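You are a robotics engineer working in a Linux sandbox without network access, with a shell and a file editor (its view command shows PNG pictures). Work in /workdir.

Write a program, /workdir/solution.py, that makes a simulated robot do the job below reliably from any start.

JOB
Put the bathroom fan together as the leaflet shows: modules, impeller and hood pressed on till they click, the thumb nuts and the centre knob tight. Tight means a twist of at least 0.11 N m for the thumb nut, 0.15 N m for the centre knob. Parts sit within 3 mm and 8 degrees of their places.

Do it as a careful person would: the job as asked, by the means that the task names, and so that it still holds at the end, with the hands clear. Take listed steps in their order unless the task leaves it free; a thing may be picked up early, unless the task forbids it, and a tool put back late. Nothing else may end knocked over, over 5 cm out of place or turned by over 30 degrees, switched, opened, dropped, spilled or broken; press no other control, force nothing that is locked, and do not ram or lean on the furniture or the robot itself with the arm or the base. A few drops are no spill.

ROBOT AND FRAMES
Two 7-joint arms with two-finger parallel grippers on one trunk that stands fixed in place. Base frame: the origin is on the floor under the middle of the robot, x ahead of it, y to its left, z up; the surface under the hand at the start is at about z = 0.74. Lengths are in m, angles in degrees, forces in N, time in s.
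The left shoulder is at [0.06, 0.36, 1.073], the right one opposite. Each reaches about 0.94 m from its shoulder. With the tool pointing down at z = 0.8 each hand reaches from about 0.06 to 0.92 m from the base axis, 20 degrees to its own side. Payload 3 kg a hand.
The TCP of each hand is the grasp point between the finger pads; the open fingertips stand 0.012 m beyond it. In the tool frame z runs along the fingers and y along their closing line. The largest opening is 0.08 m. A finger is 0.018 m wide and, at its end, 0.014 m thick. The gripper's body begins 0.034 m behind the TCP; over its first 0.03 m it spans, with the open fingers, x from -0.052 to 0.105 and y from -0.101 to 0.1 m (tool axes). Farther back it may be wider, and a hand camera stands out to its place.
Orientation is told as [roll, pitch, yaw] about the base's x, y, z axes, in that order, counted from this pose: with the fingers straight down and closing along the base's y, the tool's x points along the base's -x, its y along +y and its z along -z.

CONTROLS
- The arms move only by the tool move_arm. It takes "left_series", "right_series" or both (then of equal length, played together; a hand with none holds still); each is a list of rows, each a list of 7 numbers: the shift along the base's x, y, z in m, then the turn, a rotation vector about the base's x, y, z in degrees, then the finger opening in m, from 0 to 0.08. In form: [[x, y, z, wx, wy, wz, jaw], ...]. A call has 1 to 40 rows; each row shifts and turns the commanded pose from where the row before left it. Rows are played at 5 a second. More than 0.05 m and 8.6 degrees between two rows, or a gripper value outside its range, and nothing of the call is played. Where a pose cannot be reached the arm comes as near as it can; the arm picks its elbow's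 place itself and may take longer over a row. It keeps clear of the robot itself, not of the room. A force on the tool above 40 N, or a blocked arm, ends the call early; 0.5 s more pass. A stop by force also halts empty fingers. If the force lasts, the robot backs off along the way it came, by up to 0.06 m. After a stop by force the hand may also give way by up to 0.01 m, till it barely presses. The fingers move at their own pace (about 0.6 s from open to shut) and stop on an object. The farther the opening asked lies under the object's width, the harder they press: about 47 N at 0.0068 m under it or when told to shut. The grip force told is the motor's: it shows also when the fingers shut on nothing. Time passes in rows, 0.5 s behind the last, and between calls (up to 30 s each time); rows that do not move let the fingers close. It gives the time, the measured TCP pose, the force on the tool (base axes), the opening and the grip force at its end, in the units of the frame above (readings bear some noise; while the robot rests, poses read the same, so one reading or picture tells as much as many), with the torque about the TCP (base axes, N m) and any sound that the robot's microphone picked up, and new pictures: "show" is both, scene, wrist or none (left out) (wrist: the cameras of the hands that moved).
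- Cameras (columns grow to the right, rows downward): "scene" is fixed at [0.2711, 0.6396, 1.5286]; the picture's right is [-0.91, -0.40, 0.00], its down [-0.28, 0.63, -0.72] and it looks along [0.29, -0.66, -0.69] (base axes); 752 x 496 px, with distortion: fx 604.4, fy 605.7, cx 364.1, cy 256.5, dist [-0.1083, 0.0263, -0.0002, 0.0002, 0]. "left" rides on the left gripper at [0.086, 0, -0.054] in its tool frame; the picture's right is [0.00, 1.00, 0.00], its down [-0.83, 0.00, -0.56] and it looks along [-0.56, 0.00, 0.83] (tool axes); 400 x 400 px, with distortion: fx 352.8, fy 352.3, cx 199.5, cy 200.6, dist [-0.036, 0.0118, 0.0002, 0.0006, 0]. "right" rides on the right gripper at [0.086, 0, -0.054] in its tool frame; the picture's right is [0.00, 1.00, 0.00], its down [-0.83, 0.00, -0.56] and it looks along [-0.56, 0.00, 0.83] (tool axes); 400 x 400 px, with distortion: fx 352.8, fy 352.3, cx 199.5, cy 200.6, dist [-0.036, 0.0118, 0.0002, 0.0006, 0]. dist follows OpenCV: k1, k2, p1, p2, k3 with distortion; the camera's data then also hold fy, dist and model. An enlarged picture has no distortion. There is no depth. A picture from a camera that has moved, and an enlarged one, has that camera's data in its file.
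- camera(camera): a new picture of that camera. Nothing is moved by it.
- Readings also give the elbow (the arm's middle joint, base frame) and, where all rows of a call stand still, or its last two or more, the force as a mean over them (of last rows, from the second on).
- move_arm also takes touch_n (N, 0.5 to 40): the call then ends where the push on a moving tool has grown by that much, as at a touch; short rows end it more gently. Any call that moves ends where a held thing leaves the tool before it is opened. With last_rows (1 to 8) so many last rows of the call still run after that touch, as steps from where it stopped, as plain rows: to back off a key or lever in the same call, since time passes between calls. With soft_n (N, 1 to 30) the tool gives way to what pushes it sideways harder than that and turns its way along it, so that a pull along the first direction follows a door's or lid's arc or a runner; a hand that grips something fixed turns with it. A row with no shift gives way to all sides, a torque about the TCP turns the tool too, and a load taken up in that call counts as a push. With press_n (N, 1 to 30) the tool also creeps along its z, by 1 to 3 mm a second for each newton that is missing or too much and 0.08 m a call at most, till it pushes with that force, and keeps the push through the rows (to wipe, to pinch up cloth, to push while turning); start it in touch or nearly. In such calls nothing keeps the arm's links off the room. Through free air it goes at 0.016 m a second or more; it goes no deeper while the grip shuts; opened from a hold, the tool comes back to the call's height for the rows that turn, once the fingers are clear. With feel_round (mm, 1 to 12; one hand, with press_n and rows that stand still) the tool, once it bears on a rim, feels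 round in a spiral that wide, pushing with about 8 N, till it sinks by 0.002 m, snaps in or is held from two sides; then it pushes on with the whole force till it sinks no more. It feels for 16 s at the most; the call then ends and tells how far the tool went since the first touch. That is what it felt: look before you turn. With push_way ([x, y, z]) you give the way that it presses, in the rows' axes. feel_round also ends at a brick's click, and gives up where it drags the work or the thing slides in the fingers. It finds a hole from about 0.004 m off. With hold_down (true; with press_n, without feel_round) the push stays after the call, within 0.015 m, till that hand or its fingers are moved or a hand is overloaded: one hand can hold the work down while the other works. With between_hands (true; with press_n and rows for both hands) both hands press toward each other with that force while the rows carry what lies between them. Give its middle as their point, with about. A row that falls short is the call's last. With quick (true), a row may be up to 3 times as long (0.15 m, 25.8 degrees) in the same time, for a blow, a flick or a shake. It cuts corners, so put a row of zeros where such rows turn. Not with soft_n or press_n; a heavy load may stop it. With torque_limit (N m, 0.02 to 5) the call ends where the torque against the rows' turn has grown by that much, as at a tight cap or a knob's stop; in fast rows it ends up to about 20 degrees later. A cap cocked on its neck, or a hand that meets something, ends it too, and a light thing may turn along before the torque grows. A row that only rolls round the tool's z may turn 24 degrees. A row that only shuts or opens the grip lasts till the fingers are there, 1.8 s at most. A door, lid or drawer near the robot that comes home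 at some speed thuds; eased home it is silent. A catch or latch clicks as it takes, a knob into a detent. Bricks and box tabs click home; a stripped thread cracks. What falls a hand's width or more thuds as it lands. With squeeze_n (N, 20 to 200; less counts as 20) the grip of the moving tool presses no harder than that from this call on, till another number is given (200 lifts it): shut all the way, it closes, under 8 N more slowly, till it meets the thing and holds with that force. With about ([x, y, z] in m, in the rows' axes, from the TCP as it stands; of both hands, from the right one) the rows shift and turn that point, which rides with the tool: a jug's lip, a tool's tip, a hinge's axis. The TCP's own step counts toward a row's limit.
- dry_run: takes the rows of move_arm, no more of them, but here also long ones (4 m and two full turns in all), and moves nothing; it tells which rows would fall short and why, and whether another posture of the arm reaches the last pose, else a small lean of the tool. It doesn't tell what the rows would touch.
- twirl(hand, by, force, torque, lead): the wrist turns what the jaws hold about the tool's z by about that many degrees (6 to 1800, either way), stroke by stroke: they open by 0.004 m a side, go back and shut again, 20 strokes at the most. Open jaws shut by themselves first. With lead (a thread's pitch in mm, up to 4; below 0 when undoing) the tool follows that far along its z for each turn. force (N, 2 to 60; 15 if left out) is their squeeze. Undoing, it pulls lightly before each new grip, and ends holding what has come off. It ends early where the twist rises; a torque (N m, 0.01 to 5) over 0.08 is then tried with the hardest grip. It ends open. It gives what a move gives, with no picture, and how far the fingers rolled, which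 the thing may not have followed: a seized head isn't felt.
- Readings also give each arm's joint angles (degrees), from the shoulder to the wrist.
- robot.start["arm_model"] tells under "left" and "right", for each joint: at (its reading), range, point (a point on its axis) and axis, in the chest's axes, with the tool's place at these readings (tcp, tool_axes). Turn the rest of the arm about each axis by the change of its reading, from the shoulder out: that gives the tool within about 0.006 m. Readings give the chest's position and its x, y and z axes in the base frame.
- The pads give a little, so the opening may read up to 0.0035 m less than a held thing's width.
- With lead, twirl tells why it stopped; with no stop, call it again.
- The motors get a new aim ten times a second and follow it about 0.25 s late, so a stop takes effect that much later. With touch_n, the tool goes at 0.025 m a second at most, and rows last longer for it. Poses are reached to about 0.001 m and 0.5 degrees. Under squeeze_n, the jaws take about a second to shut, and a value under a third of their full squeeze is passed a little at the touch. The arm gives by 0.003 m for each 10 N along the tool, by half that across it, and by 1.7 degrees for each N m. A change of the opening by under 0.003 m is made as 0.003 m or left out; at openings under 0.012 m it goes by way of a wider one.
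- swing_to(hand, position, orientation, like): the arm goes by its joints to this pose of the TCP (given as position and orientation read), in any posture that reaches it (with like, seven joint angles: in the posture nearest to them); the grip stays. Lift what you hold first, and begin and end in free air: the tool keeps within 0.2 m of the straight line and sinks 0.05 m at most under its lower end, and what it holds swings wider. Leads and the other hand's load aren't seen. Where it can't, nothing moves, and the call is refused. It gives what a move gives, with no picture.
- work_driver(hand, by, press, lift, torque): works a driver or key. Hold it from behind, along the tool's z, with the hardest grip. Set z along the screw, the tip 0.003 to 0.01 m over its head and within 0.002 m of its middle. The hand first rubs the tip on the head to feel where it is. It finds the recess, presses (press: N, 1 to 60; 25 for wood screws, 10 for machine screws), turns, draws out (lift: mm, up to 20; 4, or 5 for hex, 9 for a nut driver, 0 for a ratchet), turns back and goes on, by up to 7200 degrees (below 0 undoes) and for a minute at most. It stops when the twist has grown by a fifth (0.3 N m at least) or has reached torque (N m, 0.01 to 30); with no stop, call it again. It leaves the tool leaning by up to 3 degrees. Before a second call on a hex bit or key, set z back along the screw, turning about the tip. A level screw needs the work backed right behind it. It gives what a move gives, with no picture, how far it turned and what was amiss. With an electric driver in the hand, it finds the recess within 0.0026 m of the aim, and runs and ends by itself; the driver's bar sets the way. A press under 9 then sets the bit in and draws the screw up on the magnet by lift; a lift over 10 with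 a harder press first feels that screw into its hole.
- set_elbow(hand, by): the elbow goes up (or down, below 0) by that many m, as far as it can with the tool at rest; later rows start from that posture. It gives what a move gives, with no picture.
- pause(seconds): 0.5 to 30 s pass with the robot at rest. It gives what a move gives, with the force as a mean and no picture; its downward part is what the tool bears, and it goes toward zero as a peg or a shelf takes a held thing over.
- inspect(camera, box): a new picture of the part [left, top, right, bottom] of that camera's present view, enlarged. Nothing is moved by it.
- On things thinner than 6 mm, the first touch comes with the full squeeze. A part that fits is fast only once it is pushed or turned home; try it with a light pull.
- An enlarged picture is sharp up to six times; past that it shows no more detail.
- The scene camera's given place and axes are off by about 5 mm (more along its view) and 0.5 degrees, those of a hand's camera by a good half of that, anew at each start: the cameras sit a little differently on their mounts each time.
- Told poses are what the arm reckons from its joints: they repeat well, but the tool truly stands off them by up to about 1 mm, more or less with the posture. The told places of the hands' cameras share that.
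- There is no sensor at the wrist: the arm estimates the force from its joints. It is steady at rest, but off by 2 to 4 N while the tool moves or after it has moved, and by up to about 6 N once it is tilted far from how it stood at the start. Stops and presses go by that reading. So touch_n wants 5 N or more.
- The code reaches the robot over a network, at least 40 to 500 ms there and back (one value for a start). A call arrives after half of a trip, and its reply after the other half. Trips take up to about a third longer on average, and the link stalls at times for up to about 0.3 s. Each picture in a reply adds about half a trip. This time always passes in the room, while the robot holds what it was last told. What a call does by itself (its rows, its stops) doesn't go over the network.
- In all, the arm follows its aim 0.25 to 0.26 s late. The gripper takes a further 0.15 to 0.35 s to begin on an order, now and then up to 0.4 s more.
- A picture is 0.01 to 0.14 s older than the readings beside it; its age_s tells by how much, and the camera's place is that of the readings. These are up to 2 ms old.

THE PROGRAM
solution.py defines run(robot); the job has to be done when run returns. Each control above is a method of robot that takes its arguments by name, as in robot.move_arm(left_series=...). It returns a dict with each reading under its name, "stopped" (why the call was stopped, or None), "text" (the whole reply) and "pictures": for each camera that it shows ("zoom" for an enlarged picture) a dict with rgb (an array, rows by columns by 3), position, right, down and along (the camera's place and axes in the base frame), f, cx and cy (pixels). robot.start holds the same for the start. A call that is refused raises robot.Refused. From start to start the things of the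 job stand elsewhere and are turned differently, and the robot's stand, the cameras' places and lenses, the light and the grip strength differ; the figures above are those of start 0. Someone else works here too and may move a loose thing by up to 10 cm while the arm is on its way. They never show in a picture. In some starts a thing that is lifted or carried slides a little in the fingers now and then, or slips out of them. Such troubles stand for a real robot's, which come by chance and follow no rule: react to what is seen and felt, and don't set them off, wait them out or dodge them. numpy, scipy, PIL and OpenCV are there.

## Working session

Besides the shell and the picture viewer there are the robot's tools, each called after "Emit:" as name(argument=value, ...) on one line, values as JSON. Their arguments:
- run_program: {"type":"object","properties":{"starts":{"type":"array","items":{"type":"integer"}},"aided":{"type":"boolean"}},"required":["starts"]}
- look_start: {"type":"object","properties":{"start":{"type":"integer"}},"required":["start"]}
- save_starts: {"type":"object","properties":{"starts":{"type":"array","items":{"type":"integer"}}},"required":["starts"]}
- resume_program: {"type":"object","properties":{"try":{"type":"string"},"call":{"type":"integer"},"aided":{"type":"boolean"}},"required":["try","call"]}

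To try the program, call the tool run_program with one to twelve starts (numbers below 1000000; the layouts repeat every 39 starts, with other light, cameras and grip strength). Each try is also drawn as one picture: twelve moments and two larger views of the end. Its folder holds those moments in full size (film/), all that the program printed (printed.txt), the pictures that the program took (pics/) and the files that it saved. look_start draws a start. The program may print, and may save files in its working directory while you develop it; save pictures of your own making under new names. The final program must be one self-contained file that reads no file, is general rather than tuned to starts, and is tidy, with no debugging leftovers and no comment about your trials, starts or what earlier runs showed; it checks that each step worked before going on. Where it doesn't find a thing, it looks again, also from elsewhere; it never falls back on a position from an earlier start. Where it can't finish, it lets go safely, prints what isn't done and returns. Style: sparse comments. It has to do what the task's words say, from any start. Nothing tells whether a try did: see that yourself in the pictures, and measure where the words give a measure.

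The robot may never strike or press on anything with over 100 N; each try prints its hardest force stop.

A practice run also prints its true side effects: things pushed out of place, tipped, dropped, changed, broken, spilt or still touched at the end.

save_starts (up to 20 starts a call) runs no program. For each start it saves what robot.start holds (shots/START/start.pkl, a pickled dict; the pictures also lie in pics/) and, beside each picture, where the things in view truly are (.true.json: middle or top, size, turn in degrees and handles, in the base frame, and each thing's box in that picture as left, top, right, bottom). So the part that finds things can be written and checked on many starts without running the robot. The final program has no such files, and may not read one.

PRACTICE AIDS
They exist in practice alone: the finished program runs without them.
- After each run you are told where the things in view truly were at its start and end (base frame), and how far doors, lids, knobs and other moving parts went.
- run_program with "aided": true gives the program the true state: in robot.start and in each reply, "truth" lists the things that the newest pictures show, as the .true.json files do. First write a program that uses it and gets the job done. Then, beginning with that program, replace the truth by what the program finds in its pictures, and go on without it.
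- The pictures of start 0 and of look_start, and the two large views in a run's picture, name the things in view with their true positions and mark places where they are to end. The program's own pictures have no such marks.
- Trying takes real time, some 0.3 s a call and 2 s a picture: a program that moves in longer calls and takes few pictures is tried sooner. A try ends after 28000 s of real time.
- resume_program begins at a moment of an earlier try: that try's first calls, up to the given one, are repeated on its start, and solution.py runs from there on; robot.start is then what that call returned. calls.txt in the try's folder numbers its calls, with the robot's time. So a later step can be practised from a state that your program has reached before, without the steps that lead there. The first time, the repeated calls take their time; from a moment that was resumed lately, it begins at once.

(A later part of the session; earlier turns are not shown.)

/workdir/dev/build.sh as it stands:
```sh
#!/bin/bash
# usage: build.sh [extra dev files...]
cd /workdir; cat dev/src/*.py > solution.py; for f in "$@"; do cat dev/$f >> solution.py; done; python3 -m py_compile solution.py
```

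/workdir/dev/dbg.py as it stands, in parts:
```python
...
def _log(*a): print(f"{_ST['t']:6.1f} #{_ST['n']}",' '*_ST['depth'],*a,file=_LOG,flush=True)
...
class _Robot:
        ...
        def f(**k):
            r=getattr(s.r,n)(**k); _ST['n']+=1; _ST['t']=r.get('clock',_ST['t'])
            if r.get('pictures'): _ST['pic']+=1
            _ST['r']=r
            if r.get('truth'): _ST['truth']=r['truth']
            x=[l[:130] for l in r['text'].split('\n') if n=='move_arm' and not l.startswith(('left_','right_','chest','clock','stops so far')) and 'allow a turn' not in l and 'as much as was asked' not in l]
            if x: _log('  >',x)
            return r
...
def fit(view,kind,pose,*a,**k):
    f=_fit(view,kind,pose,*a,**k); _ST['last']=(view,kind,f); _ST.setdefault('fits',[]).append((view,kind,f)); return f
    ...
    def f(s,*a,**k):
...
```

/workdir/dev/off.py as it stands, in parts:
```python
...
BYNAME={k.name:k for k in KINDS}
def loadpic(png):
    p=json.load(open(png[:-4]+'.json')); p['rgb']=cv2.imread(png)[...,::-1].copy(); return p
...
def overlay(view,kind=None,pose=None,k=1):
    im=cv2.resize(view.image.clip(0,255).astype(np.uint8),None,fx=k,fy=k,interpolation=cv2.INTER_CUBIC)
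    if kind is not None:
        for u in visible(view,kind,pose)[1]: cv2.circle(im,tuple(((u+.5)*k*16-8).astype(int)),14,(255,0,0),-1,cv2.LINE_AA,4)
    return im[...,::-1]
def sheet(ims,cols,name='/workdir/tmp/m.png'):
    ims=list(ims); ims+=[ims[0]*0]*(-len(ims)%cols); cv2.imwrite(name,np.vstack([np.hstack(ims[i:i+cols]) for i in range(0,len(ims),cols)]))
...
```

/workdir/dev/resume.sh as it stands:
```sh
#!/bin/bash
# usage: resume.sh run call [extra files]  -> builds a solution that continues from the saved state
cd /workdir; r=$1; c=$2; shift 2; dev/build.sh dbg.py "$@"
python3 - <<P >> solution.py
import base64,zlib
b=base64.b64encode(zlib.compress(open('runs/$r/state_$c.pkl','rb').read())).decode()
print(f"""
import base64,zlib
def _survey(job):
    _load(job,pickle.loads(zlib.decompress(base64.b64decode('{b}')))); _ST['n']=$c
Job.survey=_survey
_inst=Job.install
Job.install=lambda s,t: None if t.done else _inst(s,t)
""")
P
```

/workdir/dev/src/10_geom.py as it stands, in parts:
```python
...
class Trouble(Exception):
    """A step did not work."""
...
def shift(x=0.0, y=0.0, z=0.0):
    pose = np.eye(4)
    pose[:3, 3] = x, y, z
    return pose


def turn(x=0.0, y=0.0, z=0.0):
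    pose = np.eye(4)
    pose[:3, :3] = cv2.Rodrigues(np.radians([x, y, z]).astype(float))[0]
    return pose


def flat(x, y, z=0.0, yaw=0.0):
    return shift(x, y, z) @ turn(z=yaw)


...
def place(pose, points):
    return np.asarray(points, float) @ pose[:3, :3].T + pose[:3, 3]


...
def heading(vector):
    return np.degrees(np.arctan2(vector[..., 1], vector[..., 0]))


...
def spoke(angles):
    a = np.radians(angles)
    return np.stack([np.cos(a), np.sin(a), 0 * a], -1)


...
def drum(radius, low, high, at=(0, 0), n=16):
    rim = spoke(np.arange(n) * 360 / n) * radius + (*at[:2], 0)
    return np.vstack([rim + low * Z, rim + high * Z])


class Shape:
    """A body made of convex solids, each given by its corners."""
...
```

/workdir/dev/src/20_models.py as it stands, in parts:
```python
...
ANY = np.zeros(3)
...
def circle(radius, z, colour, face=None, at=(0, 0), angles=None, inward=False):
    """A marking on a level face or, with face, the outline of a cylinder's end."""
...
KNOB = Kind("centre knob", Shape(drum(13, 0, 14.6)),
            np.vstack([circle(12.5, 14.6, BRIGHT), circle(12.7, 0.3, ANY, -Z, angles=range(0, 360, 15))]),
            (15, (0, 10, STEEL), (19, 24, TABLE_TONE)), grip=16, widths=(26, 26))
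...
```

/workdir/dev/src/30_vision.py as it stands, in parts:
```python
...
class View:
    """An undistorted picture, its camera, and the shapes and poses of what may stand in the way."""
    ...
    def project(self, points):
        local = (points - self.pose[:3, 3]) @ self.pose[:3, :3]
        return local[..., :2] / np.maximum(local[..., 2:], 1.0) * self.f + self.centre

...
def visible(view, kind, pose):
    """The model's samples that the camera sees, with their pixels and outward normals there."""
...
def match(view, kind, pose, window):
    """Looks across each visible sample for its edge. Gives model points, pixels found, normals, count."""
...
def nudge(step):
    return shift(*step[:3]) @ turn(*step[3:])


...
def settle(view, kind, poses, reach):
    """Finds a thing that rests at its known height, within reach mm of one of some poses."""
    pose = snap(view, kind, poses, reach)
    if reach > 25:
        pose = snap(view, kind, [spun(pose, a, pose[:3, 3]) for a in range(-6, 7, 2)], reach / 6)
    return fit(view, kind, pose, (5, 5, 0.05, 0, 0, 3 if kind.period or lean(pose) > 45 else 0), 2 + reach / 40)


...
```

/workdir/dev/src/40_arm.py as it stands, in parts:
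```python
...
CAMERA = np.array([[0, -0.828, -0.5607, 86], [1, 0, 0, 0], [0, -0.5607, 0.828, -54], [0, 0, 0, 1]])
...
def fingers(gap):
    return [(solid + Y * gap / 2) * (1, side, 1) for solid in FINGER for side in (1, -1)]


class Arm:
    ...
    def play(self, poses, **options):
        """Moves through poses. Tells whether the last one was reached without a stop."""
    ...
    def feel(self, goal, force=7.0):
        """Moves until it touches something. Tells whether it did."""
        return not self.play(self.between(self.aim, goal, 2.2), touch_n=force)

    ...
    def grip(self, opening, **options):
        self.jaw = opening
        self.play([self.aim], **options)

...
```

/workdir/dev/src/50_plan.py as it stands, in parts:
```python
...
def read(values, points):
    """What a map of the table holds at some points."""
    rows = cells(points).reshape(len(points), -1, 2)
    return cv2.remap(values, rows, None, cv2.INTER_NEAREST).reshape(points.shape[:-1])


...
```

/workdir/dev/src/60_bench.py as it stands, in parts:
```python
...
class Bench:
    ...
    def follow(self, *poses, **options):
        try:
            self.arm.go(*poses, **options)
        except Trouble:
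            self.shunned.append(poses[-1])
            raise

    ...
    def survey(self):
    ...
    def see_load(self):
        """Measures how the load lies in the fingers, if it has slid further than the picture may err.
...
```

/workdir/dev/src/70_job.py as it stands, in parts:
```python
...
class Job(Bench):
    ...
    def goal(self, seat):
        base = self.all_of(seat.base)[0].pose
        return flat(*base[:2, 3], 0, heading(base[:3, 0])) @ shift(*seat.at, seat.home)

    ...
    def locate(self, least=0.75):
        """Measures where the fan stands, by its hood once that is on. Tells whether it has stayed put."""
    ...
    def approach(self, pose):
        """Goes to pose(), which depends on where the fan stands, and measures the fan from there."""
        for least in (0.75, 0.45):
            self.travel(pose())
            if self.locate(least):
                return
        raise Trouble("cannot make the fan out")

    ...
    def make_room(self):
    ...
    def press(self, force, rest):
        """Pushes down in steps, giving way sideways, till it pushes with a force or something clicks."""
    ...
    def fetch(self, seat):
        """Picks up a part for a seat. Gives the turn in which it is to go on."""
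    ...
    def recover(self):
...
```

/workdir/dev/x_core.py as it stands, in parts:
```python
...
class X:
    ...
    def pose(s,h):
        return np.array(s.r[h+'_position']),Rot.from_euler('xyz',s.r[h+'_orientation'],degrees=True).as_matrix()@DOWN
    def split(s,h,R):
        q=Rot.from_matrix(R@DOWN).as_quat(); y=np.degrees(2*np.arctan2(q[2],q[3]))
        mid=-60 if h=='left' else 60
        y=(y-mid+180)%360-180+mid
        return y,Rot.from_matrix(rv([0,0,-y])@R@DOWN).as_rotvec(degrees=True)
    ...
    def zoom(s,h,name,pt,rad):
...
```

View /workdir/tmp/m.png

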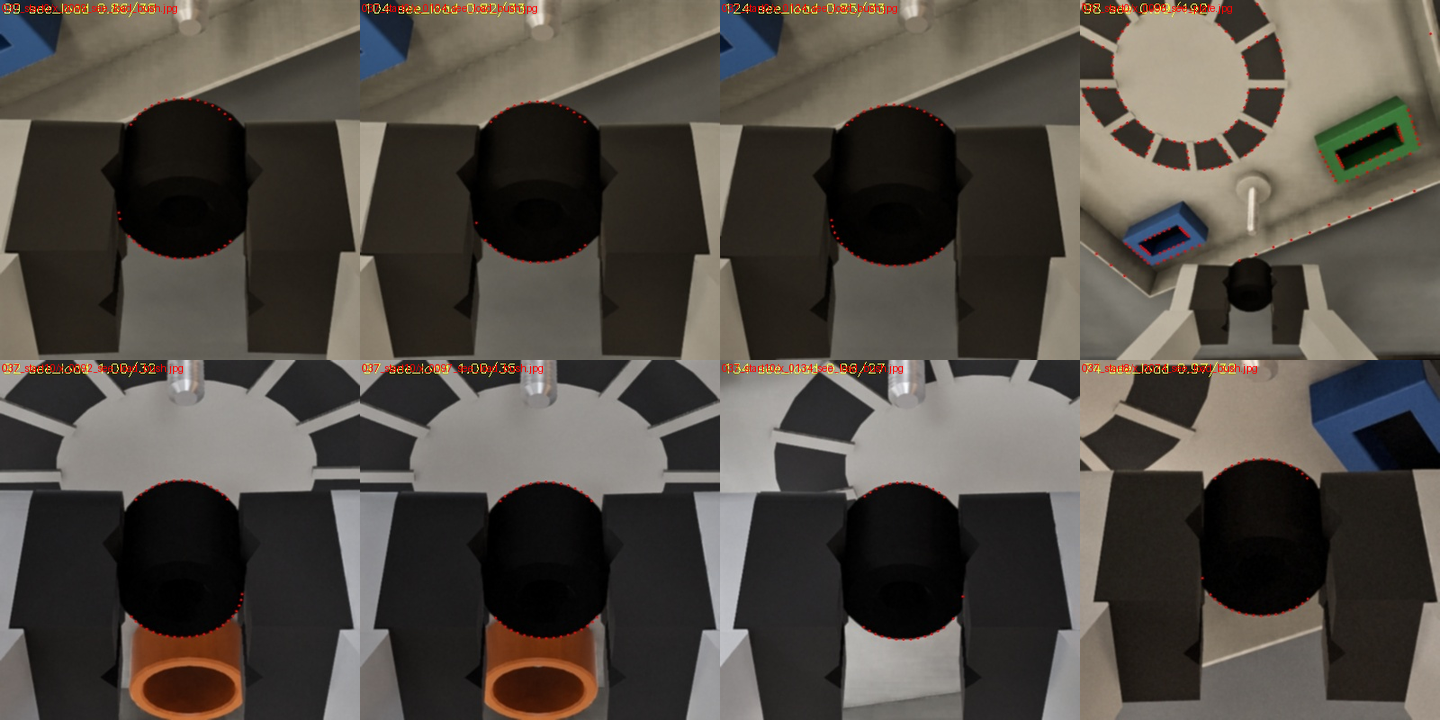

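```bash
cd /workdir; ls dev; ls runs/037_start10/state_* runs/037_start0/state_*; cat > dev/t20.py <<'E'

def _assemble(s):
    s.survey(); seat=s.seats[0]; s.make_room()
    for opening in (0,14.8,13.8):
        spin=s.fetch(seat); arm=s.arm; thing=arm.load
        if opening:
            arm.grip(24); arm.grip(opening); arm.play([arm.aim]*3)
        _log('OPENING',opening,arm.gap,_ST['r'][arm.side+'_finger_force'])
        hand=lambda z: shift(z=z-seat.home)@s.goal(seat)@spin@inv(arm.hold)@shift(*offset)
        offset=0*X
        s.approach(lambda: hand(57)); s.see_load()
        for offset in [np.array([x,y,0.]) for x,y in ((0,0),(1,0),(-1,0),(0,1),(0,-1),(0,0),(2,0),(-2,0),(0,2),(0,-2),(0,0),(1,1),(-1,-1),(1,-1),(-1,1))]:
            s.follow(hand(57)); s.locate(); s.follow(hand(50)); rest=arm.force
            arm.feel(hand(28)); z1=thing.pose[2,3]; z2=0
            if z1>32:
                s.press(16,rest); z2=thing.pose[2,3]
            _log('RES',opening,offset[:2],f"{z1:.1f} {z2:.1f} F{arm.force-rest} gap {arm.gap:.1f}")
            arm.play([shift(z=25)@arm.aim]); offset=0*X; s.follow(hand(57)); s.see_load()
        s.recover()
    raise Trouble('end')
Job.assemble=_assemble
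E
dev/resume.sh 037_start10 64 t20.py; sed -n 60,66p runs/037_start10/calls.txt | cut -c1-100
```

```text
build.sh
dbg.py
e1.py
e2.py
ed.py
m1.py
m2.py
m3.py
m4.py
m5.py
m6.py
meas.py
off.py
old
resume.sh
s1.py
s2.py
src
t1.py
t2.py
t3.py
t4.py
t5.py
t6.py
t7.py
t8.py
t9.py
t_common.py
t_phys.py
t_truth5.py
u1.py
x1.py
x_core.py
runs/037_start0/state_134.pkl
runs/037_start0/state_144.pkl
runs/037_start0/state_305.pkl
runs/037_start0/state_452.pkl
runs/037_start0/state_83.pkl
runs/037_start10/state_127.pkl
runs/037_start10/state_150.pkl
runs/037_start10/state_178.pkl
runs/037_start10/state_196.pkl
runs/037_start10/state_214.pkl
runs/037_start10/state_275.pkl
runs/037_start10/state_340.pkl
runs/037_start10/state_416.pkl
runs/037_start10/state_458.pkl
runs/037_start10/state_500.pkl
runs/037_start10/state_524.pkl
runs/037_start10/state_545.pkl
runs/037_start10/state_571.pkl
runs/037_start10/state_589.pkl
runs/037_start10/state_606.pkl
runs/037_start10/state_64.pkl
60 93.2 s move_arm
61 93.4 s inspect
62 98.2 s move_arm
63 98.3 s inspect
64 98.8 s inspect
65 106.7 s move_arm
66 106.9 s inspect
```

Emit:
resume_program(try="037_start10", call=64, aided=true)

```text
start 10: the program ran to its end; ended at 322 s after 188 calls; force stops 0; side effects: none; picture: runs/038_start10/film.png
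truly, at the start (base frame, m): fan back plate middle [0.725, -0.086, 0.758], turned 99.0 degrees; rubber bush middle [0.536, 0.237, 0.745], turned -31.0 degrees; rubber bush middle [0.814, 0.101, 0.745], turned 102.0 degrees; rubber bush middle [0.597, 0.217, 0.745], turned 154.0 degrees; fan motor middle [0.734, 0.096, 0.769], turned -94.0 degrees; capacitor middle [0.536, -0.01, 0.757], turned 15.0 degrees; filter mat middle [0.853, -0.535, 0.748], turned 122.0 degrees; front disc middle [0.586, -0.398, 0.748], turned 0.0 degrees; thumb nut middle [0.83, 0.17, 0.746], turned 49.0 degrees; thumb nut middle [0.874, 0.033, 0.746], turned 51.0 degrees; thumb nut middle [0.587, 0.173, 0.746], turned -40.0 degrees; impeller middle [0.831, 0.288, 0.753], turned 160.0 degrees; timer module middle [0.645, 0.23, 0.751], turned 92.0 degrees; humidity module middle [0.63, 0.351, 0.751], turned 25.0 degrees; fan hood middle [0.789, -0.305, 0.801], turned -92.0 degrees; centre knob middle [0.662, -0.591, 0.749], turned 68.0 degrees
truly, at the end (base frame, m): fan back plate middle [0.671, -0.017, 0.758], turned 95.0 degrees; rubber bush middle [0.597, -0.025, 0.749], turned 161.0 degrees; fan motor middle [0.603, -0.25, 0.769], turned -90.0 degrees; capacitor middle [0.536, -0.01, 0.757], turned 15.0 degrees; filter mat middle [0.853, -0.535, 0.748], turned 122.0 degrees; front disc middle [0.586, -0.398, 0.748], turned 0.0 degrees; impeller middle [0.831, 0.288, 0.753], turned 160.0 degrees; humidity module middle [0.63, 0.351, 0.751], turned 25.0 degrees; fan hood middle [0.789, -0.305, 0.801], turned -92.0 degrees; centre knob middle [0.662, -0.591, 0.749], turned 68.0 degrees
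the rubber bush has slipped out
not done: ['rubber bush', 'rubber bush', 'rubber bush', 'motor', 'thumb nut', 'thumb nut', 'thumb nut', 'humidity module', 'timer module', 'capacitor', 'impeller', 'hood', 'filter mat', 'front disc', 'centre knob']
```

```bash
cd /workdir; grep -E "RES|OPENING|ERR|see back" runs/038_start10/log.txt | sed 's/  */ /g; s/see_load True ERR//' | cut -c1-130 | tail -52
```

```text
 117.0 #70  motor prior[ 0.6 -0.8 -0.4] raw[-0.2 -0.8 0.8] used[ 1.2 -0.8 -0.4] hold [ 6.8 0.1 28.8] gap 40.8
 127.9 #77 see back plate 0.99/216 [724.9 -87.4 -0. ] y99 l0 err[-0.1 -1.4 0.5] tilt0
 138.9 #84 see back plate 0.91/210 [694.6 -28.5 0. ] y98 l0 err[ 0.6 -0.5 0.5] tilt0
 155.6 #89 OPENING 0 12.9 18.1
 159.3 #91 see back plate 0.99/220 [694.6 -29. 0. ] y99 l0 err[ 0.6 -1. 0.5] tilt0
 159.3 #92  bush prior[0.5 0.9 0.5] raw[-0.2 0. 1. ] used[0.5 0.4 0.5] hold [ 0.1 -0.6 12.9] gap 12.8
 161.0 #94 see back plate 0.99/219 [694.6 -29. 0. ] y99 l0 err[ 0.6 -1. 0.5] tilt0
 174.5 #106 RES 0 [0. 0.] 36.5 10.1 F[ 0.6 -0.8 7.5] gap 15.1
 177.8 #109  bush prior[-0.2 0.3 -0.5] raw[-1.7 0.1 0.3] used[-0.4 0.2 -0.5] hold [ 0.3 -0.6 12.9] gap 14.9
 179.0 #111 see back plate 0.98/245 [688.7 -26.4 -0. ] y98 l0 err[-0.3 -1.4 0.5] tilt0
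 183.2 #113 RES 0 [1. 0.] 28.5 0.0 F[0.8 0.5 0.6] gap 14.9
 185.0 #116  bush prior[ 1.1 0.8 -0. ] raw[-0.1 0.9 0.8] used[ 1. 0.8 -0. ] hold [ 0.4 -0.6 12.9] gap 14.9
 186.2 #118 see back plate 0.97/244 [688.1 -26.3 -0. ] y97 l0 err[ 0.1 -1.3 0.5] tilt0
 199.4 #130 RES 0 [-1. 0.] 36.5 10.0 F[-0.8 -1.3 8.1] gap 14.9
 201.3 #133  bush prior[-0.1 0.1 -0.3] raw[-0.9 0. 0.9] used[ 0.4 0.1 -0.3] hold [-0.2 -0.6 12.9] gap 14.9
 202.6 #135 see back plate 0.98/251 [683.7 -23.4 0. ] y96 l0 err[ 0.7 -1.4 0.5] tilt0
 206.5 #137 RES 0 [0. 1.] 28.1 0.0 F[ 0.7 0.1 -0.5] gap 14.9
 208.5 #140  bush prior[-0.3 -0.2 0.2] raw[-1.7 0.2 0.7] used[-0.7 0. 0.2] hold [ 0.2 -0.4 12.9] gap 14.9
 209.7 #142 see back plate 0.96/231 [682.9 -23.4 0. ] y96 l0 err[-0.1 -1.4 0.5] tilt0
 217.2 #148 RES 0 [ 0. -1.] 36.8 36.8 F[-1.4 1.6 14.7] gap 14.9
 219.2 #151  bush prior[0.5 0.9 0.2] raw[-1.2 0.8 1.6] used[0.7 0.9 0.2] hold [ 0.1 -0.4 12.9] gap 14.6
 220.4 #153 see back plate 0.97/238 [681.4 -23. 0. ] y96 l0 err[ 0.4 -1. 0.5] tilt0
 224.6 #155 RES 0 [0. 0.] 28.3 0.0 F[-2.2 -0.3 2.1] gap 14.6
 226.4 #158  bush prior[ 0.4 0.4 -0.5] raw[-1.2 0.1 0.7] used[ 0.5 0.2 -0.5] hold [-0.1 -0.6 12.9] gap 14.6
 227.6 #160 see back plate 0.97/237 [681.1 -22.9 -0. ] y96 l0 err[ 0.1 -0.9 0.5] tilt0
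 235.1 #166 RES 0 [2. 0.] 36.7 36.2 F[ 0. -0.3 15.4] gap 14.5
 236.9 #169  bush prior[-0.1 -0.4 -0.3] raw[-2.6 -0.4 2.1] used[ 0.5 -0.4 -0.3] hold [-0.7 -0.6 12.9] gap 14.4
 238.1 #171 see back plate 0.99/228 [681.1 -23.1 -0. ] y96 l0 err[ 0.1 -1.1 0.5] tilt0
 251.4 #183 RES 0 [-2. 0.] 36.5 10.2 F[0.2 1.7 4.7] gap 14.4
 253.2 #186  bush prior[ 0.7 0.1 -0.6] raw[-1.2 -0.3 1.3] used[ 1.3 -0.1 -0.6] hold [-1.2 -0.8 12.9] gap 14.4
 254.4 #188 see back plate 0.97/247 [677.7 -20.5 -0. ] y95 l0 err[ 0.7 -1.5 0.5] tilt0
 262.0 #194 RES 0 [0. 2.] 36.9 36.9 F[-1.7 1.4 14.3] gap 14.4
 264.0 #197  bush prior[0.3 1. 0.1] raw[-2.6 1.1 1.9] used[0.1 1.1 0.1] hold [-1. -0.7 12.9] gap 14.4
 265.2 #199 see back plate 0.99/230 [677.2 -20.5 -0. ] y95 l0 err[ 0.2 -1.5 0.5] tilt0
 272.7 #205 RES 0 [ 0. -2.] 37.0 37.0 F[-1.4 0. 15.1] gap 14.4
 274.7 #208  bush prior[ 0.8 0.1 -0.2] raw[-2.3 0.3 1.2] used[ 0.2 0.2 -0.2] hold [-0.5 -0.6 12.9] gap 14.4
 275.9 #210 see back plate 0.97/226 [677. -20.3 0. ] y95 l0 err[ 1. -1.3 0.5] tilt0
 280.0 #212 RES 0 [0. 0.] 27.8 0.0 F[0.1 1.9 1. ] gap 14.4
 282.1 #215  bush prior[ 0.1 0.8 -0.1] raw[-2.1 0.4 1.2] used[-0. 0.6 -0.1] hold [-0.3 -0.8 12.9] gap 14.4
 283.3 #217 see back plate 0.96/224 [676.7 -20.5 -0. ] y95 l0 err[ 0.7 -1.5 0.5] tilt0
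 287.6 #219 RES 0 [1. 1.] 27.7 0.0 F[0.2 1.5 0.4] gap 14.4
 289.5 #222  bush prior[-0.6 0.1 0.1] raw[-2.8 0.3 1.6] used[-0.6 0.2 0.1] hold [-0.3 -0.7 12.9] gap 14.4
 290.8 #224 see back plate 0.98/245 [675.9 -20.5 -0. ] y95 l0 err[-0.1 -1.5 0.5] tilt0
 303.8 #236 RES 0 [-1. -1.] 37.0 10.3 F[-1.6 -0.9 4. ] gap 14.4
 305.6 #239  bush prior[ 0. 0.8 -0.2] raw[-1.7 0.8 1.3] used[ 0.3 0.8 -0.2] hold [-0.5 -0.6 12.9] gap 14.4
 306.9 #241 see back plate 0.98/242 [670.8 -18.6 0. ] y95 l0 err[-0.2 -1.6 0.5] tilt0
 314.7 #247 RES 0 [ 1. -1.] 37.3 36.8 F[-2.6 1. 14.8] gap 0.0
```

```bash
cd /workdir; cat tmp/oval.py; cat dev/off.py; ls runs/037_start13/pics | tail -4; cat runs/037_start13/pics/$(ls runs/037_start13/pics | grep json | tail -1); cat mont.py
```

```text
exec(open('/workdir/dev/off.py').read())
from dataclasses import replace
def pics(run):
    calls=[l.split() for l in open(f'/workdir/runs/{run}/calls.txt') if l.split()[0].isdigit()]
    ins=[int(c[0]) for c in calls if c[3]=='inspect']; fs=sorted(glob.glob(f'/workdir/runs/{run}/pics/*zoom.png')); assert len(ins)==len(fs),(len(ins),len(fs)); return dict(zip(ins,fs))
def loads(run,word):
    P=pics(run); L=open(f'/workdir/runs/{run}/log.txt').read().split('\n'); M={}
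    for l in L:
        if m:=re.search(r'calibrate (\w+) \[(.*?)\] \[(.*?)\]',l): M[m[1]]=nudge(np.array([*map(float,m[2].split()),*map(float,m[3].split(','))]))
        if m:=re.search(r'take_hold .* ([lr])\[',l): side={'l':'left','r':'right'}[m[1]]
        if (m:=re.search(r'#(\d+) .*ERR '+word+r'.*hold \[(.*?)\] gap (\S+)',l)):
            v=View(loadpic(P[int(m[1])]),M[side],[]); hand=v.told@inv(CAMERA); gap=float(m[3]); v.blockers=[(Shape(*fingers(gap)),hand)]
            yield int(m[1]),v,hand,np.array([*map(float,m[2].split())]),gap
if __name__=='__main__':
  ims=[]
  for run in ('032_start1','032_start8'):
    for n,v,hand,hold,gap in loads(run,'bush'):
        fr=flat(*hand[:3,3],heading(hand[:3,1])-90); p0=flat(*place(hand,hold),heading(hand[:3,1])-90); best=[]
        for sx in (1,1.03,1.06,1.1):
            for sy in (.76,.8,.84,.88,.92):
                e=BUSH.edges.copy(); e[:,:2]*=(sx,sy,1); K=replace(BUSH,edges=e)
                f=fit(v,K,p0,(2,1,0.3,0,0,0),3,fr); pts,px,nr,_=match(v,K,f.pose,3); r=np.mean(np.minimum(np.abs(np.sum((v.project(place(f.pose,pts))-px)*nr,1)),3))
                best.append((r,sx,sy,f,K))
        r,sx,sy,f,K=min(best,key=lambda b:b[0]); print(run[-1],n,gap,f'{r:.2f}',sx,sy,f'{f.support:.2f}',(inv(hand)@f.pose)[:3,3]-hold); ims.append(overlay(v,K,f.pose))
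  sheet(ims[:4]+ims[-2:],3)
import sys,glob,json,pickle,os,time
import numpy as np, cv2
np.set_printoptions(suppress=True,precision=2,linewidth=200)
for f in sorted(glob.glob('/workdir/dev/src/*.py')): exec(compile(open(f).read(),f,'exec'))
BYNAME={k.name:k for k in KINDS}
def loadpic(png):
    p=json.load(open(png[:-4]+'.json')); p['rgb']=cv2.imread(png)[...,::-1].copy(); return p
def fmt(p): return f"{np.round(p[:3,3],2)} yaw {heading(p[:3,0]):.2f} lean {lean(p):.2f}"
def overlay(view,kind=None,pose=None,k=1):
    im=cv2.resize(view.image.clip(0,255).astype(np.uint8),None,fx=k,fy=k,interpolation=cv2.INTER_CUBIC)
    if kind is not None:
        for u in visible(view,kind,pose)[1]: cv2.circle(im,tuple(((u+.5)*k*16-8).astype(int)),14,(255,0,0),-1,cv2.LINE_AA,4)
    return im[...,::-1]
def sheet(ims,cols,name='/workdir/tmp/m.png'):
    ims=list(ims); ims+=[ims[0]*0]*(-len(ims)%cols); cv2.imwrite(name,np.vstack([np.hstack(ims[i:i+cols]) for i in range(0,len(ims),cols)]))
def fingers0(gap): return Shape(*[(c+Y*gap/2)*(1,s,1) for s in(1,-1) for c in (block((-11,11),(-1.5,16.5),(-7,14)),block((-12.5,12.5),(5,28),(-35,-5)))])
def mkview(d,pose=None,gap=80):
    v=View.__new__(View); v.__dict__.update(d); v.rgb=cv2.imdecode(d['rgb'],1); v.image=cv2.GaussianBlur(v.rgb.astype(np.float32),(0,0),0.8); v.blockers=[(fingers0(gap),pose)] if pose is not None else []; return v
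def survey(s):
    out=pickle.load(open(glob.glob(f'/workdir/runs/*_start{s}/survey.pkl')[-1],'rb'))
    for r in out: r['wide']=mkview(r['wide'],r['pose']); r['zooms']=[(t,mkview(z,r['pose'])) for t,z in r['zooms']]
    return out
TRUTH=pickle.load(open('/workdir/truth.pkl','rb'))
def tname(t): return t['name'].replace('fan ','')
def tpose(t):
    c=np.array(t['centre'])*1000; P=flat(c[0],c[1],0,t['yaw'])
    if 'motor' in t['name']: P=P@shift(y=-14)
    if 'module' in t['name']: P=P@shift(z=11)@turn(x=90)@shift(z=-18)
    return P
997_zoom.json
997_zoom.png
999_zoom.json
999_zoom.png
{"position": [0.6391, 0.3991, 1.1939], "right": [-0.7068, 0.7074, -0.0011], "down": [0.6638, 0.6638, 0.3448], "along": [0.2446, 0.2429, -0.9387], "f": 345.4, "cx": 199.7, "cy": 200.6, "age_s": 0.051}import sys
from PIL import Image, ImageDraw
def mont(files,out,cols=2,scale=1.0,label=True):
    ims=[Image.open(f).convert('RGB') for f in files]
    ims=[i.resize((int(i.width*scale),int(i.height*scale)),Image.LANCZOS) if scale!=1 else i for i in ims]
    w=max(i.width for i in ims);h=max(i.height for i in ims)
    rows=(len(ims)+cols-1)//cols
    M=Image.new('RGB',(w*cols,h*rows))
    for k,i in enumerate(ims):
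        if label: ImageDraw.Draw(i).text((2,2),'/'.join(files[k].split('/')[-3:]),fill=(255,0,0))
        M.paste(i,((k%cols)*w,(k//cols)*h))
    M.save(out)
if __name__=='__main__':
    mont(sys.argv[4:],sys.argv[1],int(sys.argv[2]),float(sys.argv[3]))
```

```bash
cd /workdir; cat > tmp/hold.py <<'E'
exec(open('/workdir/dev/off.py').read())
def pics(run):
    calls=[l.split() for l in open(f'/workdir/runs/{run}/calls.txt') if l.split()[0].isdigit()]
    ins=[int(c[0]) for c in calls if c[3]=='inspect']; fs=sorted(glob.glob(f'/workdir/runs/{run}/pics/*zoom.png'),key=lambda f:int(f.split('/')[-1].split('_')[0])); assert len(ins)==len(fs),(len(ins),len(fs)); return dict(zip(ins,fs))
arr=lambda s:np.array([*map(float,s.replace(',',' ').split())])
def loads(run):
    """first in-hand picture after each grip: call, kind, view, hand, prior pose, gap, prior error"""
    P=pics(run); L=open(f'/workdir/runs/{run}/log.txt').read().split('\n'); M={}; first=False
    for l in L:
        if m:=re.search(r'calibrate (\w+) \[(.*?)\] \[(.*?)\]',l): M[m[1]]=nudge(np.r_[arr(m[2]),arr(m[3])])
        if m:=re.search(r'take_hold (.*) ([lr])\[',l): side={'l':'left','r':'right'}[m[2]]; kind=BYNAME[m[1]]
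        if m:=re.search(r'take_hold True hold \[(.*?)\]',l): hold=arr(m[1]); first=True
        if m:=re.search(r'see_load .*\] y(-?\d+) l(\d+)',l): yaw,ln=float(m[1]),float(m[2])
        if (m:=re.search(r'#(\d+) .*ERR \w+ prior\[(.*?)\].* gap (\S+)',l)) and first:
            first=False
            if ln>10: continue
            v=View(loadpic(P[int(m[1])]),M[side],[]); hand=v.told@inv(CAMERA); gap=float(m[3]); v.blockers=[(Shape(*fingers(gap)),hand)]
            yield int(m[1]),kind,v,hand,flat(*place(hand,hold),heading(hand[:3,1])-90 if kind.soft else yaw),gap,arr(m[2])
RUNS=[r.split('/')[-1] for r in sorted(glob.glob('/workdir/runs/037_*'))]
E
cat > tmp/knob.py <<'E'
exec(open('/workdir/tmp/hold.py').read())
ims=[]
for run in ('037_start13','037_start4','037_start9','037_start12','037_start8'):
  for n,kind,v,hand,prior,gap,err in loads(run):
    if kind is KNOB:
        im=overlay(v,k=1.5).copy()
        for r,z,c in ((13,0,(0,0,255)),(13,12,(0,255,0)),(13,14.6,(255,0,0)),(10,16.5,(0,255,255)),(5,17.7,(255,0,255))):
            for u in v.project(place(prior,spoke(np.arange(0,360,8))*r+Z*z)): cv2.circle(im,tuple(((u+.5)*24-8).astype(int)),16,c,-1,cv2.LINE_AA,4)
        ims.append(im)
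sheet(ims[:6],3)
E
python3 tmp/knob.py
```

```text
(no output)
```

View /workdir/tmp/m.png

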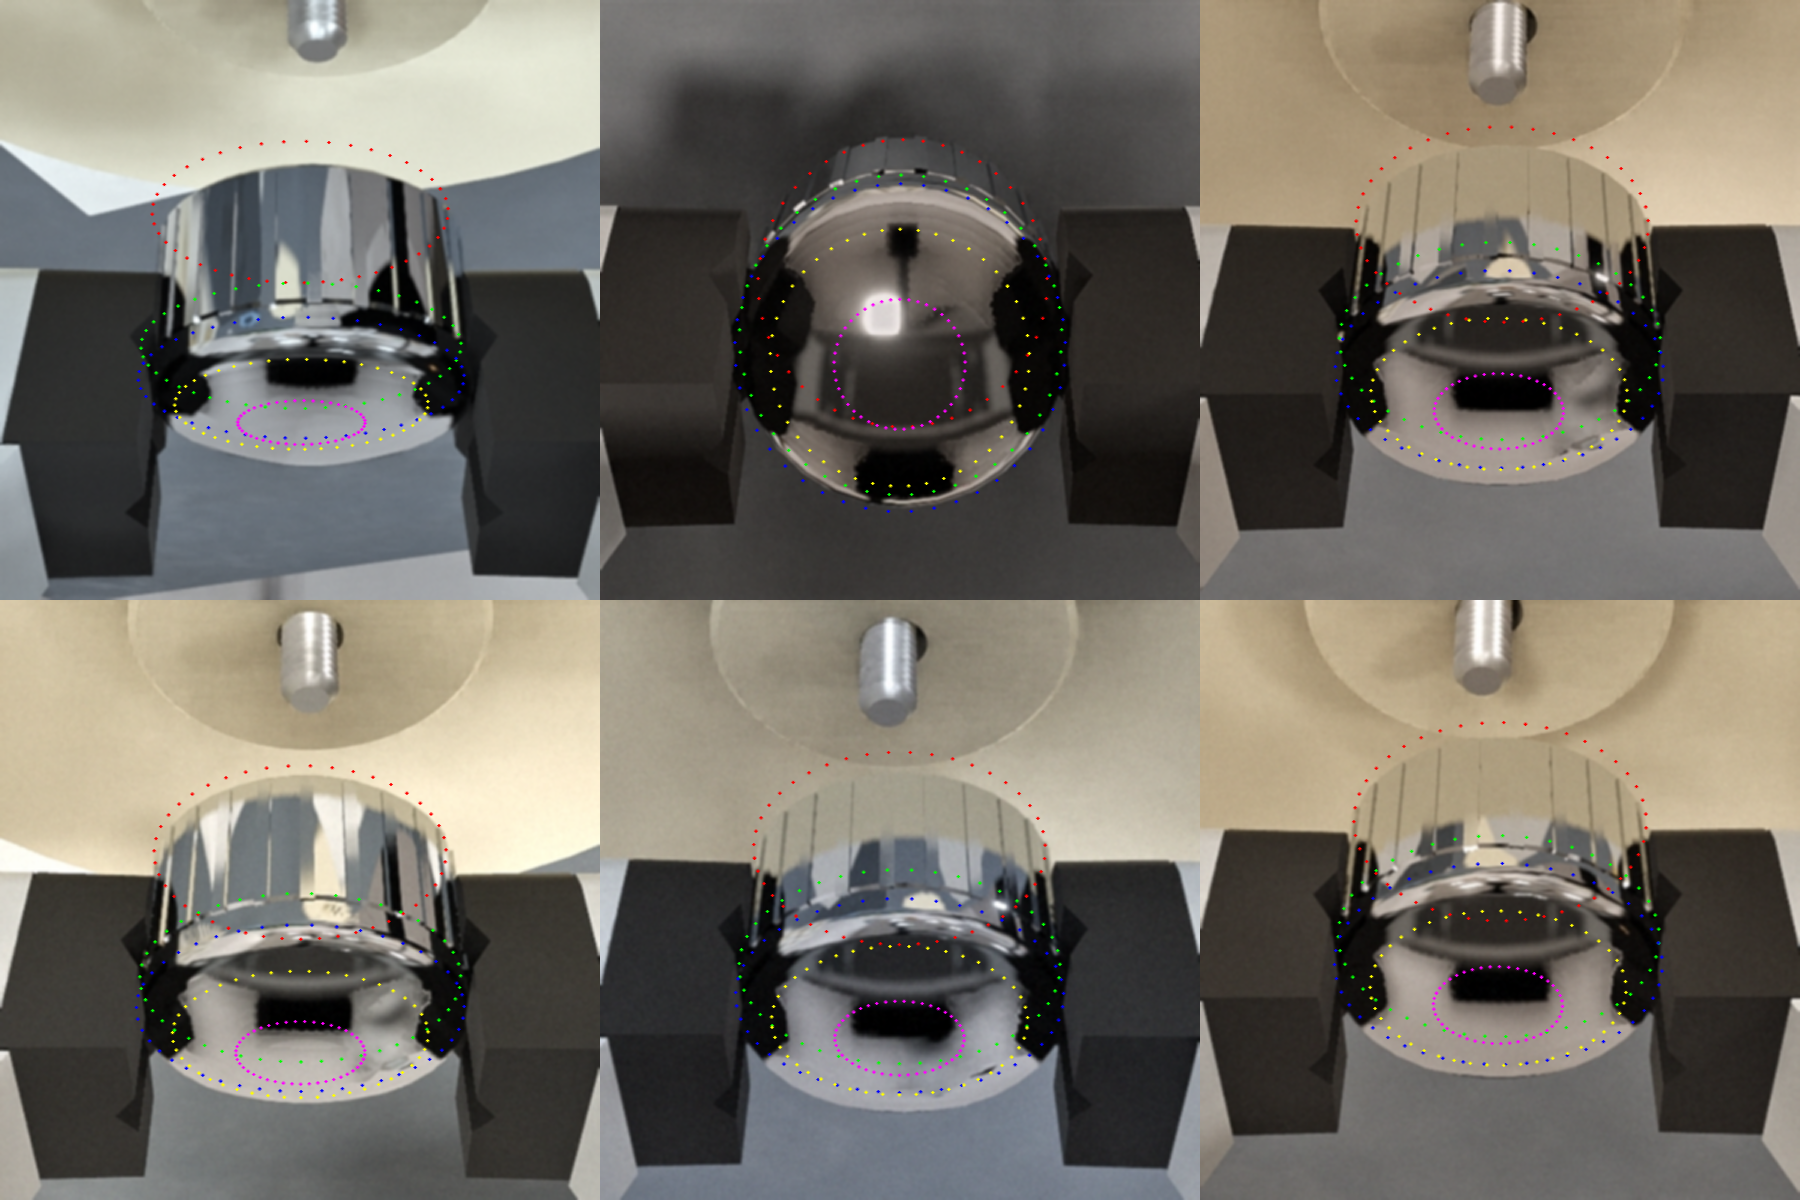

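```bash
cd /workdir; cat >> tmp/hold.py <<'E'
def sees(run,name):
    """pictures of a resting thing: call, view, estimate, truth middle"""
    P=pics(run); L=open(f'/workdir/runs/{run}/log.txt').read().split('\n'); M={}
    for l in L:
        if m:=re.search(r'calibrate (\w+) \[(.*?)\] \[(.*?)\]',l): M[m[1]]=nudge(np.r_[arr(m[2]),arr(m[3])])
        if m:=re.search(r'take_hold (.*) ([lr])\[',l): side={'l':'left','r':'right'}[m[2]]
        if (m:=re.search(r'#(\d+) +(see|check) '+name+r' (\S+)/\d+ \[(.*?)\] y(-?\d+) l0 err\[(.*?)\]',l)) and float(m[3])>.4:
            v=View(loadpic(P[int(m[1])]),M[side],[]); yield int(m[1]),m[2],v,flat(*arr(m[4]),float(m[5])),arr(m[4])-arr(m[6])*(1,1,0)
E
cat > tmp/knob.py <<'E'
exec(open('/workdir/tmp/hold.py').read())
print([t['size'] for t in TRUTH[0] if 'knob' in t['name']] if isinstance(TRUTH[0],list) else '')
H=[(v,hand,shift(z=-(err[2]+1.7))@prior,err) for run in RUNS for n,kind,v,hand,prior,gap,err in loads(run) if kind is KNOB]
T=[x for run in RUNS for x in sees(run,'centre knob')]
pickle.dump((len(H),len(T)),open('/dev/null','wb'))
def model(r1,z1,r2,z2):
    out=spoke(np.arange(0,360,7.5))
    return replace(KNOB,shape=Shape(drum(13,0,16)),edges=np.vstack([circle(r1,z1,ANY,-Z),circle(r2,z2,ANY,Z)]))
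def score(K):
    res=[];ac=[];sup=[]
    for v,hand,prior,err in H:
        fr=flat(*hand[:3,3],heading(hand[:3,1])-90); f=fit(v,K,prior,(.3,1,2,0,0,0),3,fr); pts,px,nr,_=match(v,K,f.pose,4)
        res.append(np.mean(np.minimum(np.abs(np.sum((v.project(place(f.pose,pts))-px)*nr,1)),3))); ac.append((f.pose-prior)[2,3]); sup.append(f.support)
    return np.mean(res),np.median(ac),np.std(ac),np.mean(sup),min(sup)
for p in sorted(((score(model(*p)),p) for p in itertools.product((12.4,12.8),(0.3,.8),(11,11.6,12.2),(15,15.5,16,16.5))))[:8]: print(np.round(p[0],2),p[1])
E
python3 tmp/knob.py
```

```text
[[0.026, 0.026, 0.018]]
[0.63 2.07 1.12 0.83 0.68] (12.8, 0.3, 11, 15)
[0.63 2.07 1.12 0.83 0.68] (12.8, 0.3, 11.6, 15)
[0.64 1.58 1.08 0.82 0.63] (12.8, 0.8, 11, 15)
[0.64 1.58 1.08 0.82 0.63] (12.8, 0.8, 11.6, 15)
[0.84 1.85 0.56 0.81 0.57] (12.8, 0.3, 12.2, 15)
[0.85 1.34 0.57 0.81 0.53] (12.8, 0.8, 12.2, 15.5)
[0.94 1.99 0.65 0.75 0.51] (12.8, 0.8, 12.2, 15)
[0.97 1.36 0.66 0.78 0.47] (12.4, 0.3, 12.2, 15.5)
```

```bash
cd /workdir; python3 - <<'E'
s=open('tmp/knob.py').read()
s=s.replace("Shape(drum(13,0,16))","Shape(drum(12.6,0,15))").replace("(12.4,12.8),(0.3,.8),(11,11.6,12.2),(15,15.5,16,16.5)","(12.4,12.8),(1,1.6),(10.4,11,11.6,12.2),(15.5,16,16.5,17,17.5)")
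s+='''
def table(K):
    E=[]
    for n,tag,v,est,true in T:
        f=settle(v,K,[shift(1.5,-1)@est],8) if tag=='see' else fit(v,K,est,(0.7, 0.7, 2, 0.3, 0.3, 1), 3.0)
        s=heading(est[:3,3]-v.pose[:3,3]); E.append([tag=='see',*((f.pose[:3,3]-true)@turn(z=s)[:3,:3])[:2],f.pose[2,3],f.support])
    E=np.array(E); a=E[E[:,0]==1][:,1:]; b=E[E[:,0]==0][:,1:]; print(' see',a.mean(0),a.std(0),a[:,3].min(),' check',b.mean(0),b.std(0),b[:,3].min())
table(KNOB)
for p in ((12.8,1.6,11.6,16.5),(12.6,1,11.6,16.2),(12.6,1,11,16.5)): table(model(*p))
'''
open('tmp/knob.py','w').write(s)
E
python3 tmp/knob.py
```

```text
[[0.026, 0.026, 0.018]]
[0.88 1.43 0.6  0.79 0.54] (12.8, 1, 12.2, 15.5)
[0.88 0.99 0.61 0.79 0.53] (12.8, 1.6, 12.2, 16)
[0.89 0.28 0.55 0.8  0.51] (12.8, 1.6, 12.2, 16.5)
[ 0.94 -0.52  0.69  0.52  0.36] (12.8, 1, 12.2, 17.5)
[0.96 0.48 0.66 0.74 0.42] (12.4, 1.6, 12.2, 16.5)
[0.96 0.93 0.68 0.78 0.49] (12.4, 1, 12.2, 16)
[0.98 0.81 0.51 0.78 0.53] (12.8, 1, 12.2, 16)
[0.99 1.32 0.55 0.72 0.4 ] (12.8, 1, 11.6, 16)
 see [-0.19  0.18  0.01  0.82] [0.79 0.62 0.   0.09] 0.631578947368421  check [ -0.67   0.07 120.04   0.8 ] [0.81 0.9  2.95 0.26] 0.1864406779661017
 see [-0.6   0.27  0.01  0.68] [1.13 0.64 0.   0.08] 0.5319148936170213  check [ -1.45  -0.   120.7    0.73] [1.   0.99 3.02 0.2 ] 0.20833333333333334
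 see [-0.44  0.28  0.01  0.64] [1.1  0.64 0.   0.09] 0.5208333333333334  check [ -1.57   0.   120.97   0.73] [1.   0.99 3.11 0.24] 0.1702127659574468
 see [-0.1   0.48  0.    0.52] [1.2  0.65 0.   0.08] 0.4166666666666667  check [ -1.78   0.17 121.37   0.61] [1.15 0.96 3.53 0.2 ] 0.1875
```

```bash
cd /workdir; cat > tmp/hold2.py <<'E'
exec(open('/workdir/tmp/hold.py').read())
import collections
D=collections.defaultdict(list)
for run in RUNS:
  for n,kind,v,hand,prior,gap,err in loads(run):
    k=kind
    if kind.soft: k=replace(kind, edges=kind.edges * [[(1.04, gap / 16, 1)] * 2 + [(1, 1, 1)] * 4])
    err=err+(0,0,{'centre knob':1.2}.get(kind.name,0))
    lf=flat(*hand[:3,3],heading(hand[:3,1])-90); pts=place(prior,visible(v,k,prior)[0][:,0]); 
    if not len(pts): print('none',kind.name); continue
    s=(pts.mean(0)-v.pose[:3,3])@lf[:3,:3]; ang=np.degrees(np.arctan2(s[0],-s[2])); fr=lf@turn(y=-ang)
    row=[]
    for sd in (0.01,2):
        f=fit(v,k,prior,(3,1,sd,0,0,0) if not kind.period else (3,1,sd,0,0,0),3.5,fr); row+=[*((f.pose-prior)[:3,3]@fr[:3,:3]),f.support]
    t=-(lf[:3,:3]@err)@fr[:3,:3]
    D[kind.name].append([ang,*t,*row,int(run[9:]),n])
for k,v in D.items():
    v=np.array(v); e0=v[:,4:6]-v[:,1:3]; e1=v[:,8:11]-v[:,1:4]
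    print(f"{k:16}",len(v),'ang',np.median(v[:,0]).round(),'prior sd',v[:,1:4].std(0),'locked',e0.mean(0),e0.std(0),'sup',v[:,7].mean().round(2),v[:,7].min().round(2),'free',e1.mean(0),e1.std(0))
    for r in v:
        if abs(r[4])>1.4 or abs(r[1])>1.6: print('      ',r)
E
python3 tmp/hold2.py
```

```text
rubber bush      40 ang 55.0 prior sd [0.55 0.69 0.74] locked [0.05 0.25] [0.81 0.68] sup 0.88 0.34 free [0.04 0.27 0.1 ] [0.82 0.65 1.42]
       [ 54.64   0.83   0.9   -1.86   1.81   0.37   0.     1.     1.81   0.37   0.11   1.    10.   158.  ]
       [53.85  0.27 -0.2  -1.04  1.45  0.44 -0.    0.9   1.45  0.44 -0.08  0.9  11.   82.  ]
       [52.38  1.01 -0.3  -0.49  1.9   0.8  -0.    0.85  1.96  0.79 -1.62  0.96 13.   73.  ]
       [ 52.72   0.34   0.5   -0.12   1.54   0.87  -0.     0.97   1.55   0.87  -0.14   0.97  13.   129.  ]
       [ 53.41   0.08   0.     0.06   1.69   0.34   0.     0.94   1.69   0.35   0.05   0.94   7.   106.  ]
motor            15 ang 49.0 prior sd [0.43 0.53 0.43] locked [0.43 0.08] [0.93 0.58] sup 0.45 0.17 free [0.33 0.13 0.06] [0.95 0.6  0.83]
       [66.87  0.05  0.1   0.13  2.06  0.53  0.    0.36  2.09  0.59  1.15  0.62 10.   70.  ]
       [ 49.13  -0.66   0.5    0.62   1.61   0.24  -0.     0.17   1.44   0.3    0.63   0.19  10.   205.  ]
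thumb nut        38 ang 56.0 prior sd [0.67 0.79 0.59] locked [-0.06  0.24] [0.93 0.71] sup 0.8 0.42 free [-0.06  0.23  0.79] [0.92 0.71 0.92]
       [ 64.75   0.31   1.    -0.19   1.54   0.03   0.     0.58   1.27   0.02   3.39   0.72  11.   222.  ]
       [ 59.34  -1.72  -0.6    1.54  -1.03   0.29   0.     0.82  -0.97   0.28   1.22   1.    13.   164.  ]
       [ 54.48   0.1    1.7    0.2    1.46   0.89   0.     0.7    1.45   0.87   1.13   0.75  13.   225.  ]
       [ 17.57  -2.25  -0.2    0.19  -0.02   0.13  -0.     0.75  -0.03   0.11  -0.6    0.7    2.   313.  ]
humidity module  22 ang 45.0 prior sd [1.07 0.63 0.79] locked [0.03 0.13] [1.2  0.68] sup 0.53 0.3 free [-0.02  0.17  1.21] [1.17 0.71 0.99]
       [ 48.2   -1.46  -1.4   -2.11  -1.72   0.2   -0.     0.64  -2.14   0.23  -1.95   0.73  11.   378.  ]
       [ -5.26  -1.94  -0.1   -0.78  -0.88   0.22   0.     0.6   -1.01   0.21   0.92   0.83  13.   360.  ]
       [ -4.56  -2.44  -0.6   -0.8   -0.34  -0.08   0.     0.77  -0.41  -0.05   0.56   0.93   2.   397.  ]
       [ 47.7   -1.94  -0.2    0.8    0.4    0.01   0.     0.39   0.28   0.18   1.09   0.56   8.   363.  ]
       [ 46.68  -1.62  -0.4    0.4   -0.57  -0.01   0.     0.31  -0.38   0.05   2.66   0.73   9.   351.  ]
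timer module     22 ang 22.0 prior sd [0.58 0.67 0.71] locked [-0.38  0.09] [0.83 0.63] sup 0.54 0.39 free [-0.42  0.08  1.19] [0.91 0.64 1.01]
capacitor        11 ang 54.0 prior sd [0.35 0.68 0.46] locked [-0.32  0.39] [0.94 0.67] sup 0.75 0.67 free [-0.33  0.38  0.3 ] [0.91 0.68 0.63]
impeller         13 ang 59.0 prior sd [0.43 0.71 0.6 ] locked [-0.79  0.36] [0.59 0.7 ] sup 0.79 0.54 free [-0.79  0.36 -0.11] [0.59 0.69 0.62]
hood             11 ang 44.0 prior sd [0.62 0.86 0.5 ] locked [ 0.81 -0.16] [0.64 0.91] sup 0.77 0.53 free [ 0.9  -0.12  0.51] [0.61 0.93 0.77]
       [ 67.36   0.45  -0.9   -0.03   1.49   0.08  -0.     0.75   1.44   0.3   -0.9    0.89   7.   603.  ]
filter mat       11 ang 56.0 prior sd [0.67 0.7  0.69] locked [ 1.29 -0.16] [0.64 0.73] sup 0.49 0.26 free [ 1.3  -0.05  0.03] [0.72 0.76 0.77]
       [ 70.    -0.19  -0.7    2.27   1.7   -0.15   0.     0.54   1.57   0.38   1.23   0.77  10.   579.  ]
       [ 66.3    0.53   0.1   -0.21   1.83  -0.04   0.     0.57   2.     0.11   0.67   0.61  12.   532.  ]
       [ 50.69   0.63   0.4    0.65   1.78   0.78   0.     0.68   1.84   0.8    0.49   0.85  13.   500.  ]
       [ 55.77  -0.12   1.     0.89   1.64   0.38   0.     0.48   1.6    0.07   0.95   0.81   4.   487.  ]
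       [ 43.72   0.27   0.7    0.57   1.53   0.42   0.     0.81   1.57   0.43   0.35   0.87   7.   623.  ]
       [ 64.51   0.09   1.3    0.27   1.74  -0.08   0.     0.56   1.8   -0.14   0.47   0.57   8.   490.  ]
front disc       11 ang 52.0 prior sd [0.78 0.92 0.61] locked [1.17 0.23] [0.66 0.87] sup 0.85 0.81 free [1.14 0.24 0.48] [0.67 0.86 0.54]
       [ 51.85  -0.32  -1.2    0.89   1.62   0.24   0.     0.93   1.63   0.23   0.19   0.95  10.   597.  ]
       [ 52.68  -1.97   0.9   -1.38  -0.9    0.31  -0.     0.82  -0.78   0.36  -1.51   0.97  11.   548.  ]
       [ 51.63   0.9   -0.5   -0.18   1.74   0.19   0.     0.83   1.71   0.2    0.48   0.98  12.   550.  ]
       [ 50.58   0.54  -0.3   -0.34   1.43   0.27   0.     0.88   1.43   0.28   0.31   0.98  14.   492.  ]
centre knob      12 ang 55.0 prior sd [0.76 0.75 0.47] locked [ 1.15 -0.2 ] [0.65 0.71] sup 0.48 0.35 free [ 1.1  -0.17  1.44] [0.71 0.71 0.72]
       [ 55.46  -0.06  -0.2    0.08   1.43   0.18   0.     0.48   1.34   0.42   1.71   0.65  10.   613.  ]
       [ 67.68   0.22   1.5   -0.02   1.98   0.74   0.     0.42   1.84   0.76   1.76   0.55  13.   533.  ]
       [ 52.86  -0.38  -0.1   -0.16   1.51   0.32   0.     0.43   1.36   0.39   1.59   0.62  14.   508.  ]
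       [ 56.86  -2.45   0.3   -0.64  -0.64   0.24  -0.     0.57  -0.64   0.23  -0.18   0.59   3.   521.  ]
       [ 54.13  -0.29   0.5    0.41   1.46   0.01   0.     0.47   1.32   0.11   1.68   0.67   4.   533.  ]
       [ 55.46   0.36   1.3    0.01   1.64   0.22   0.     0.64   1.56   0.34   0.94   0.64   7.   659.  ]
```

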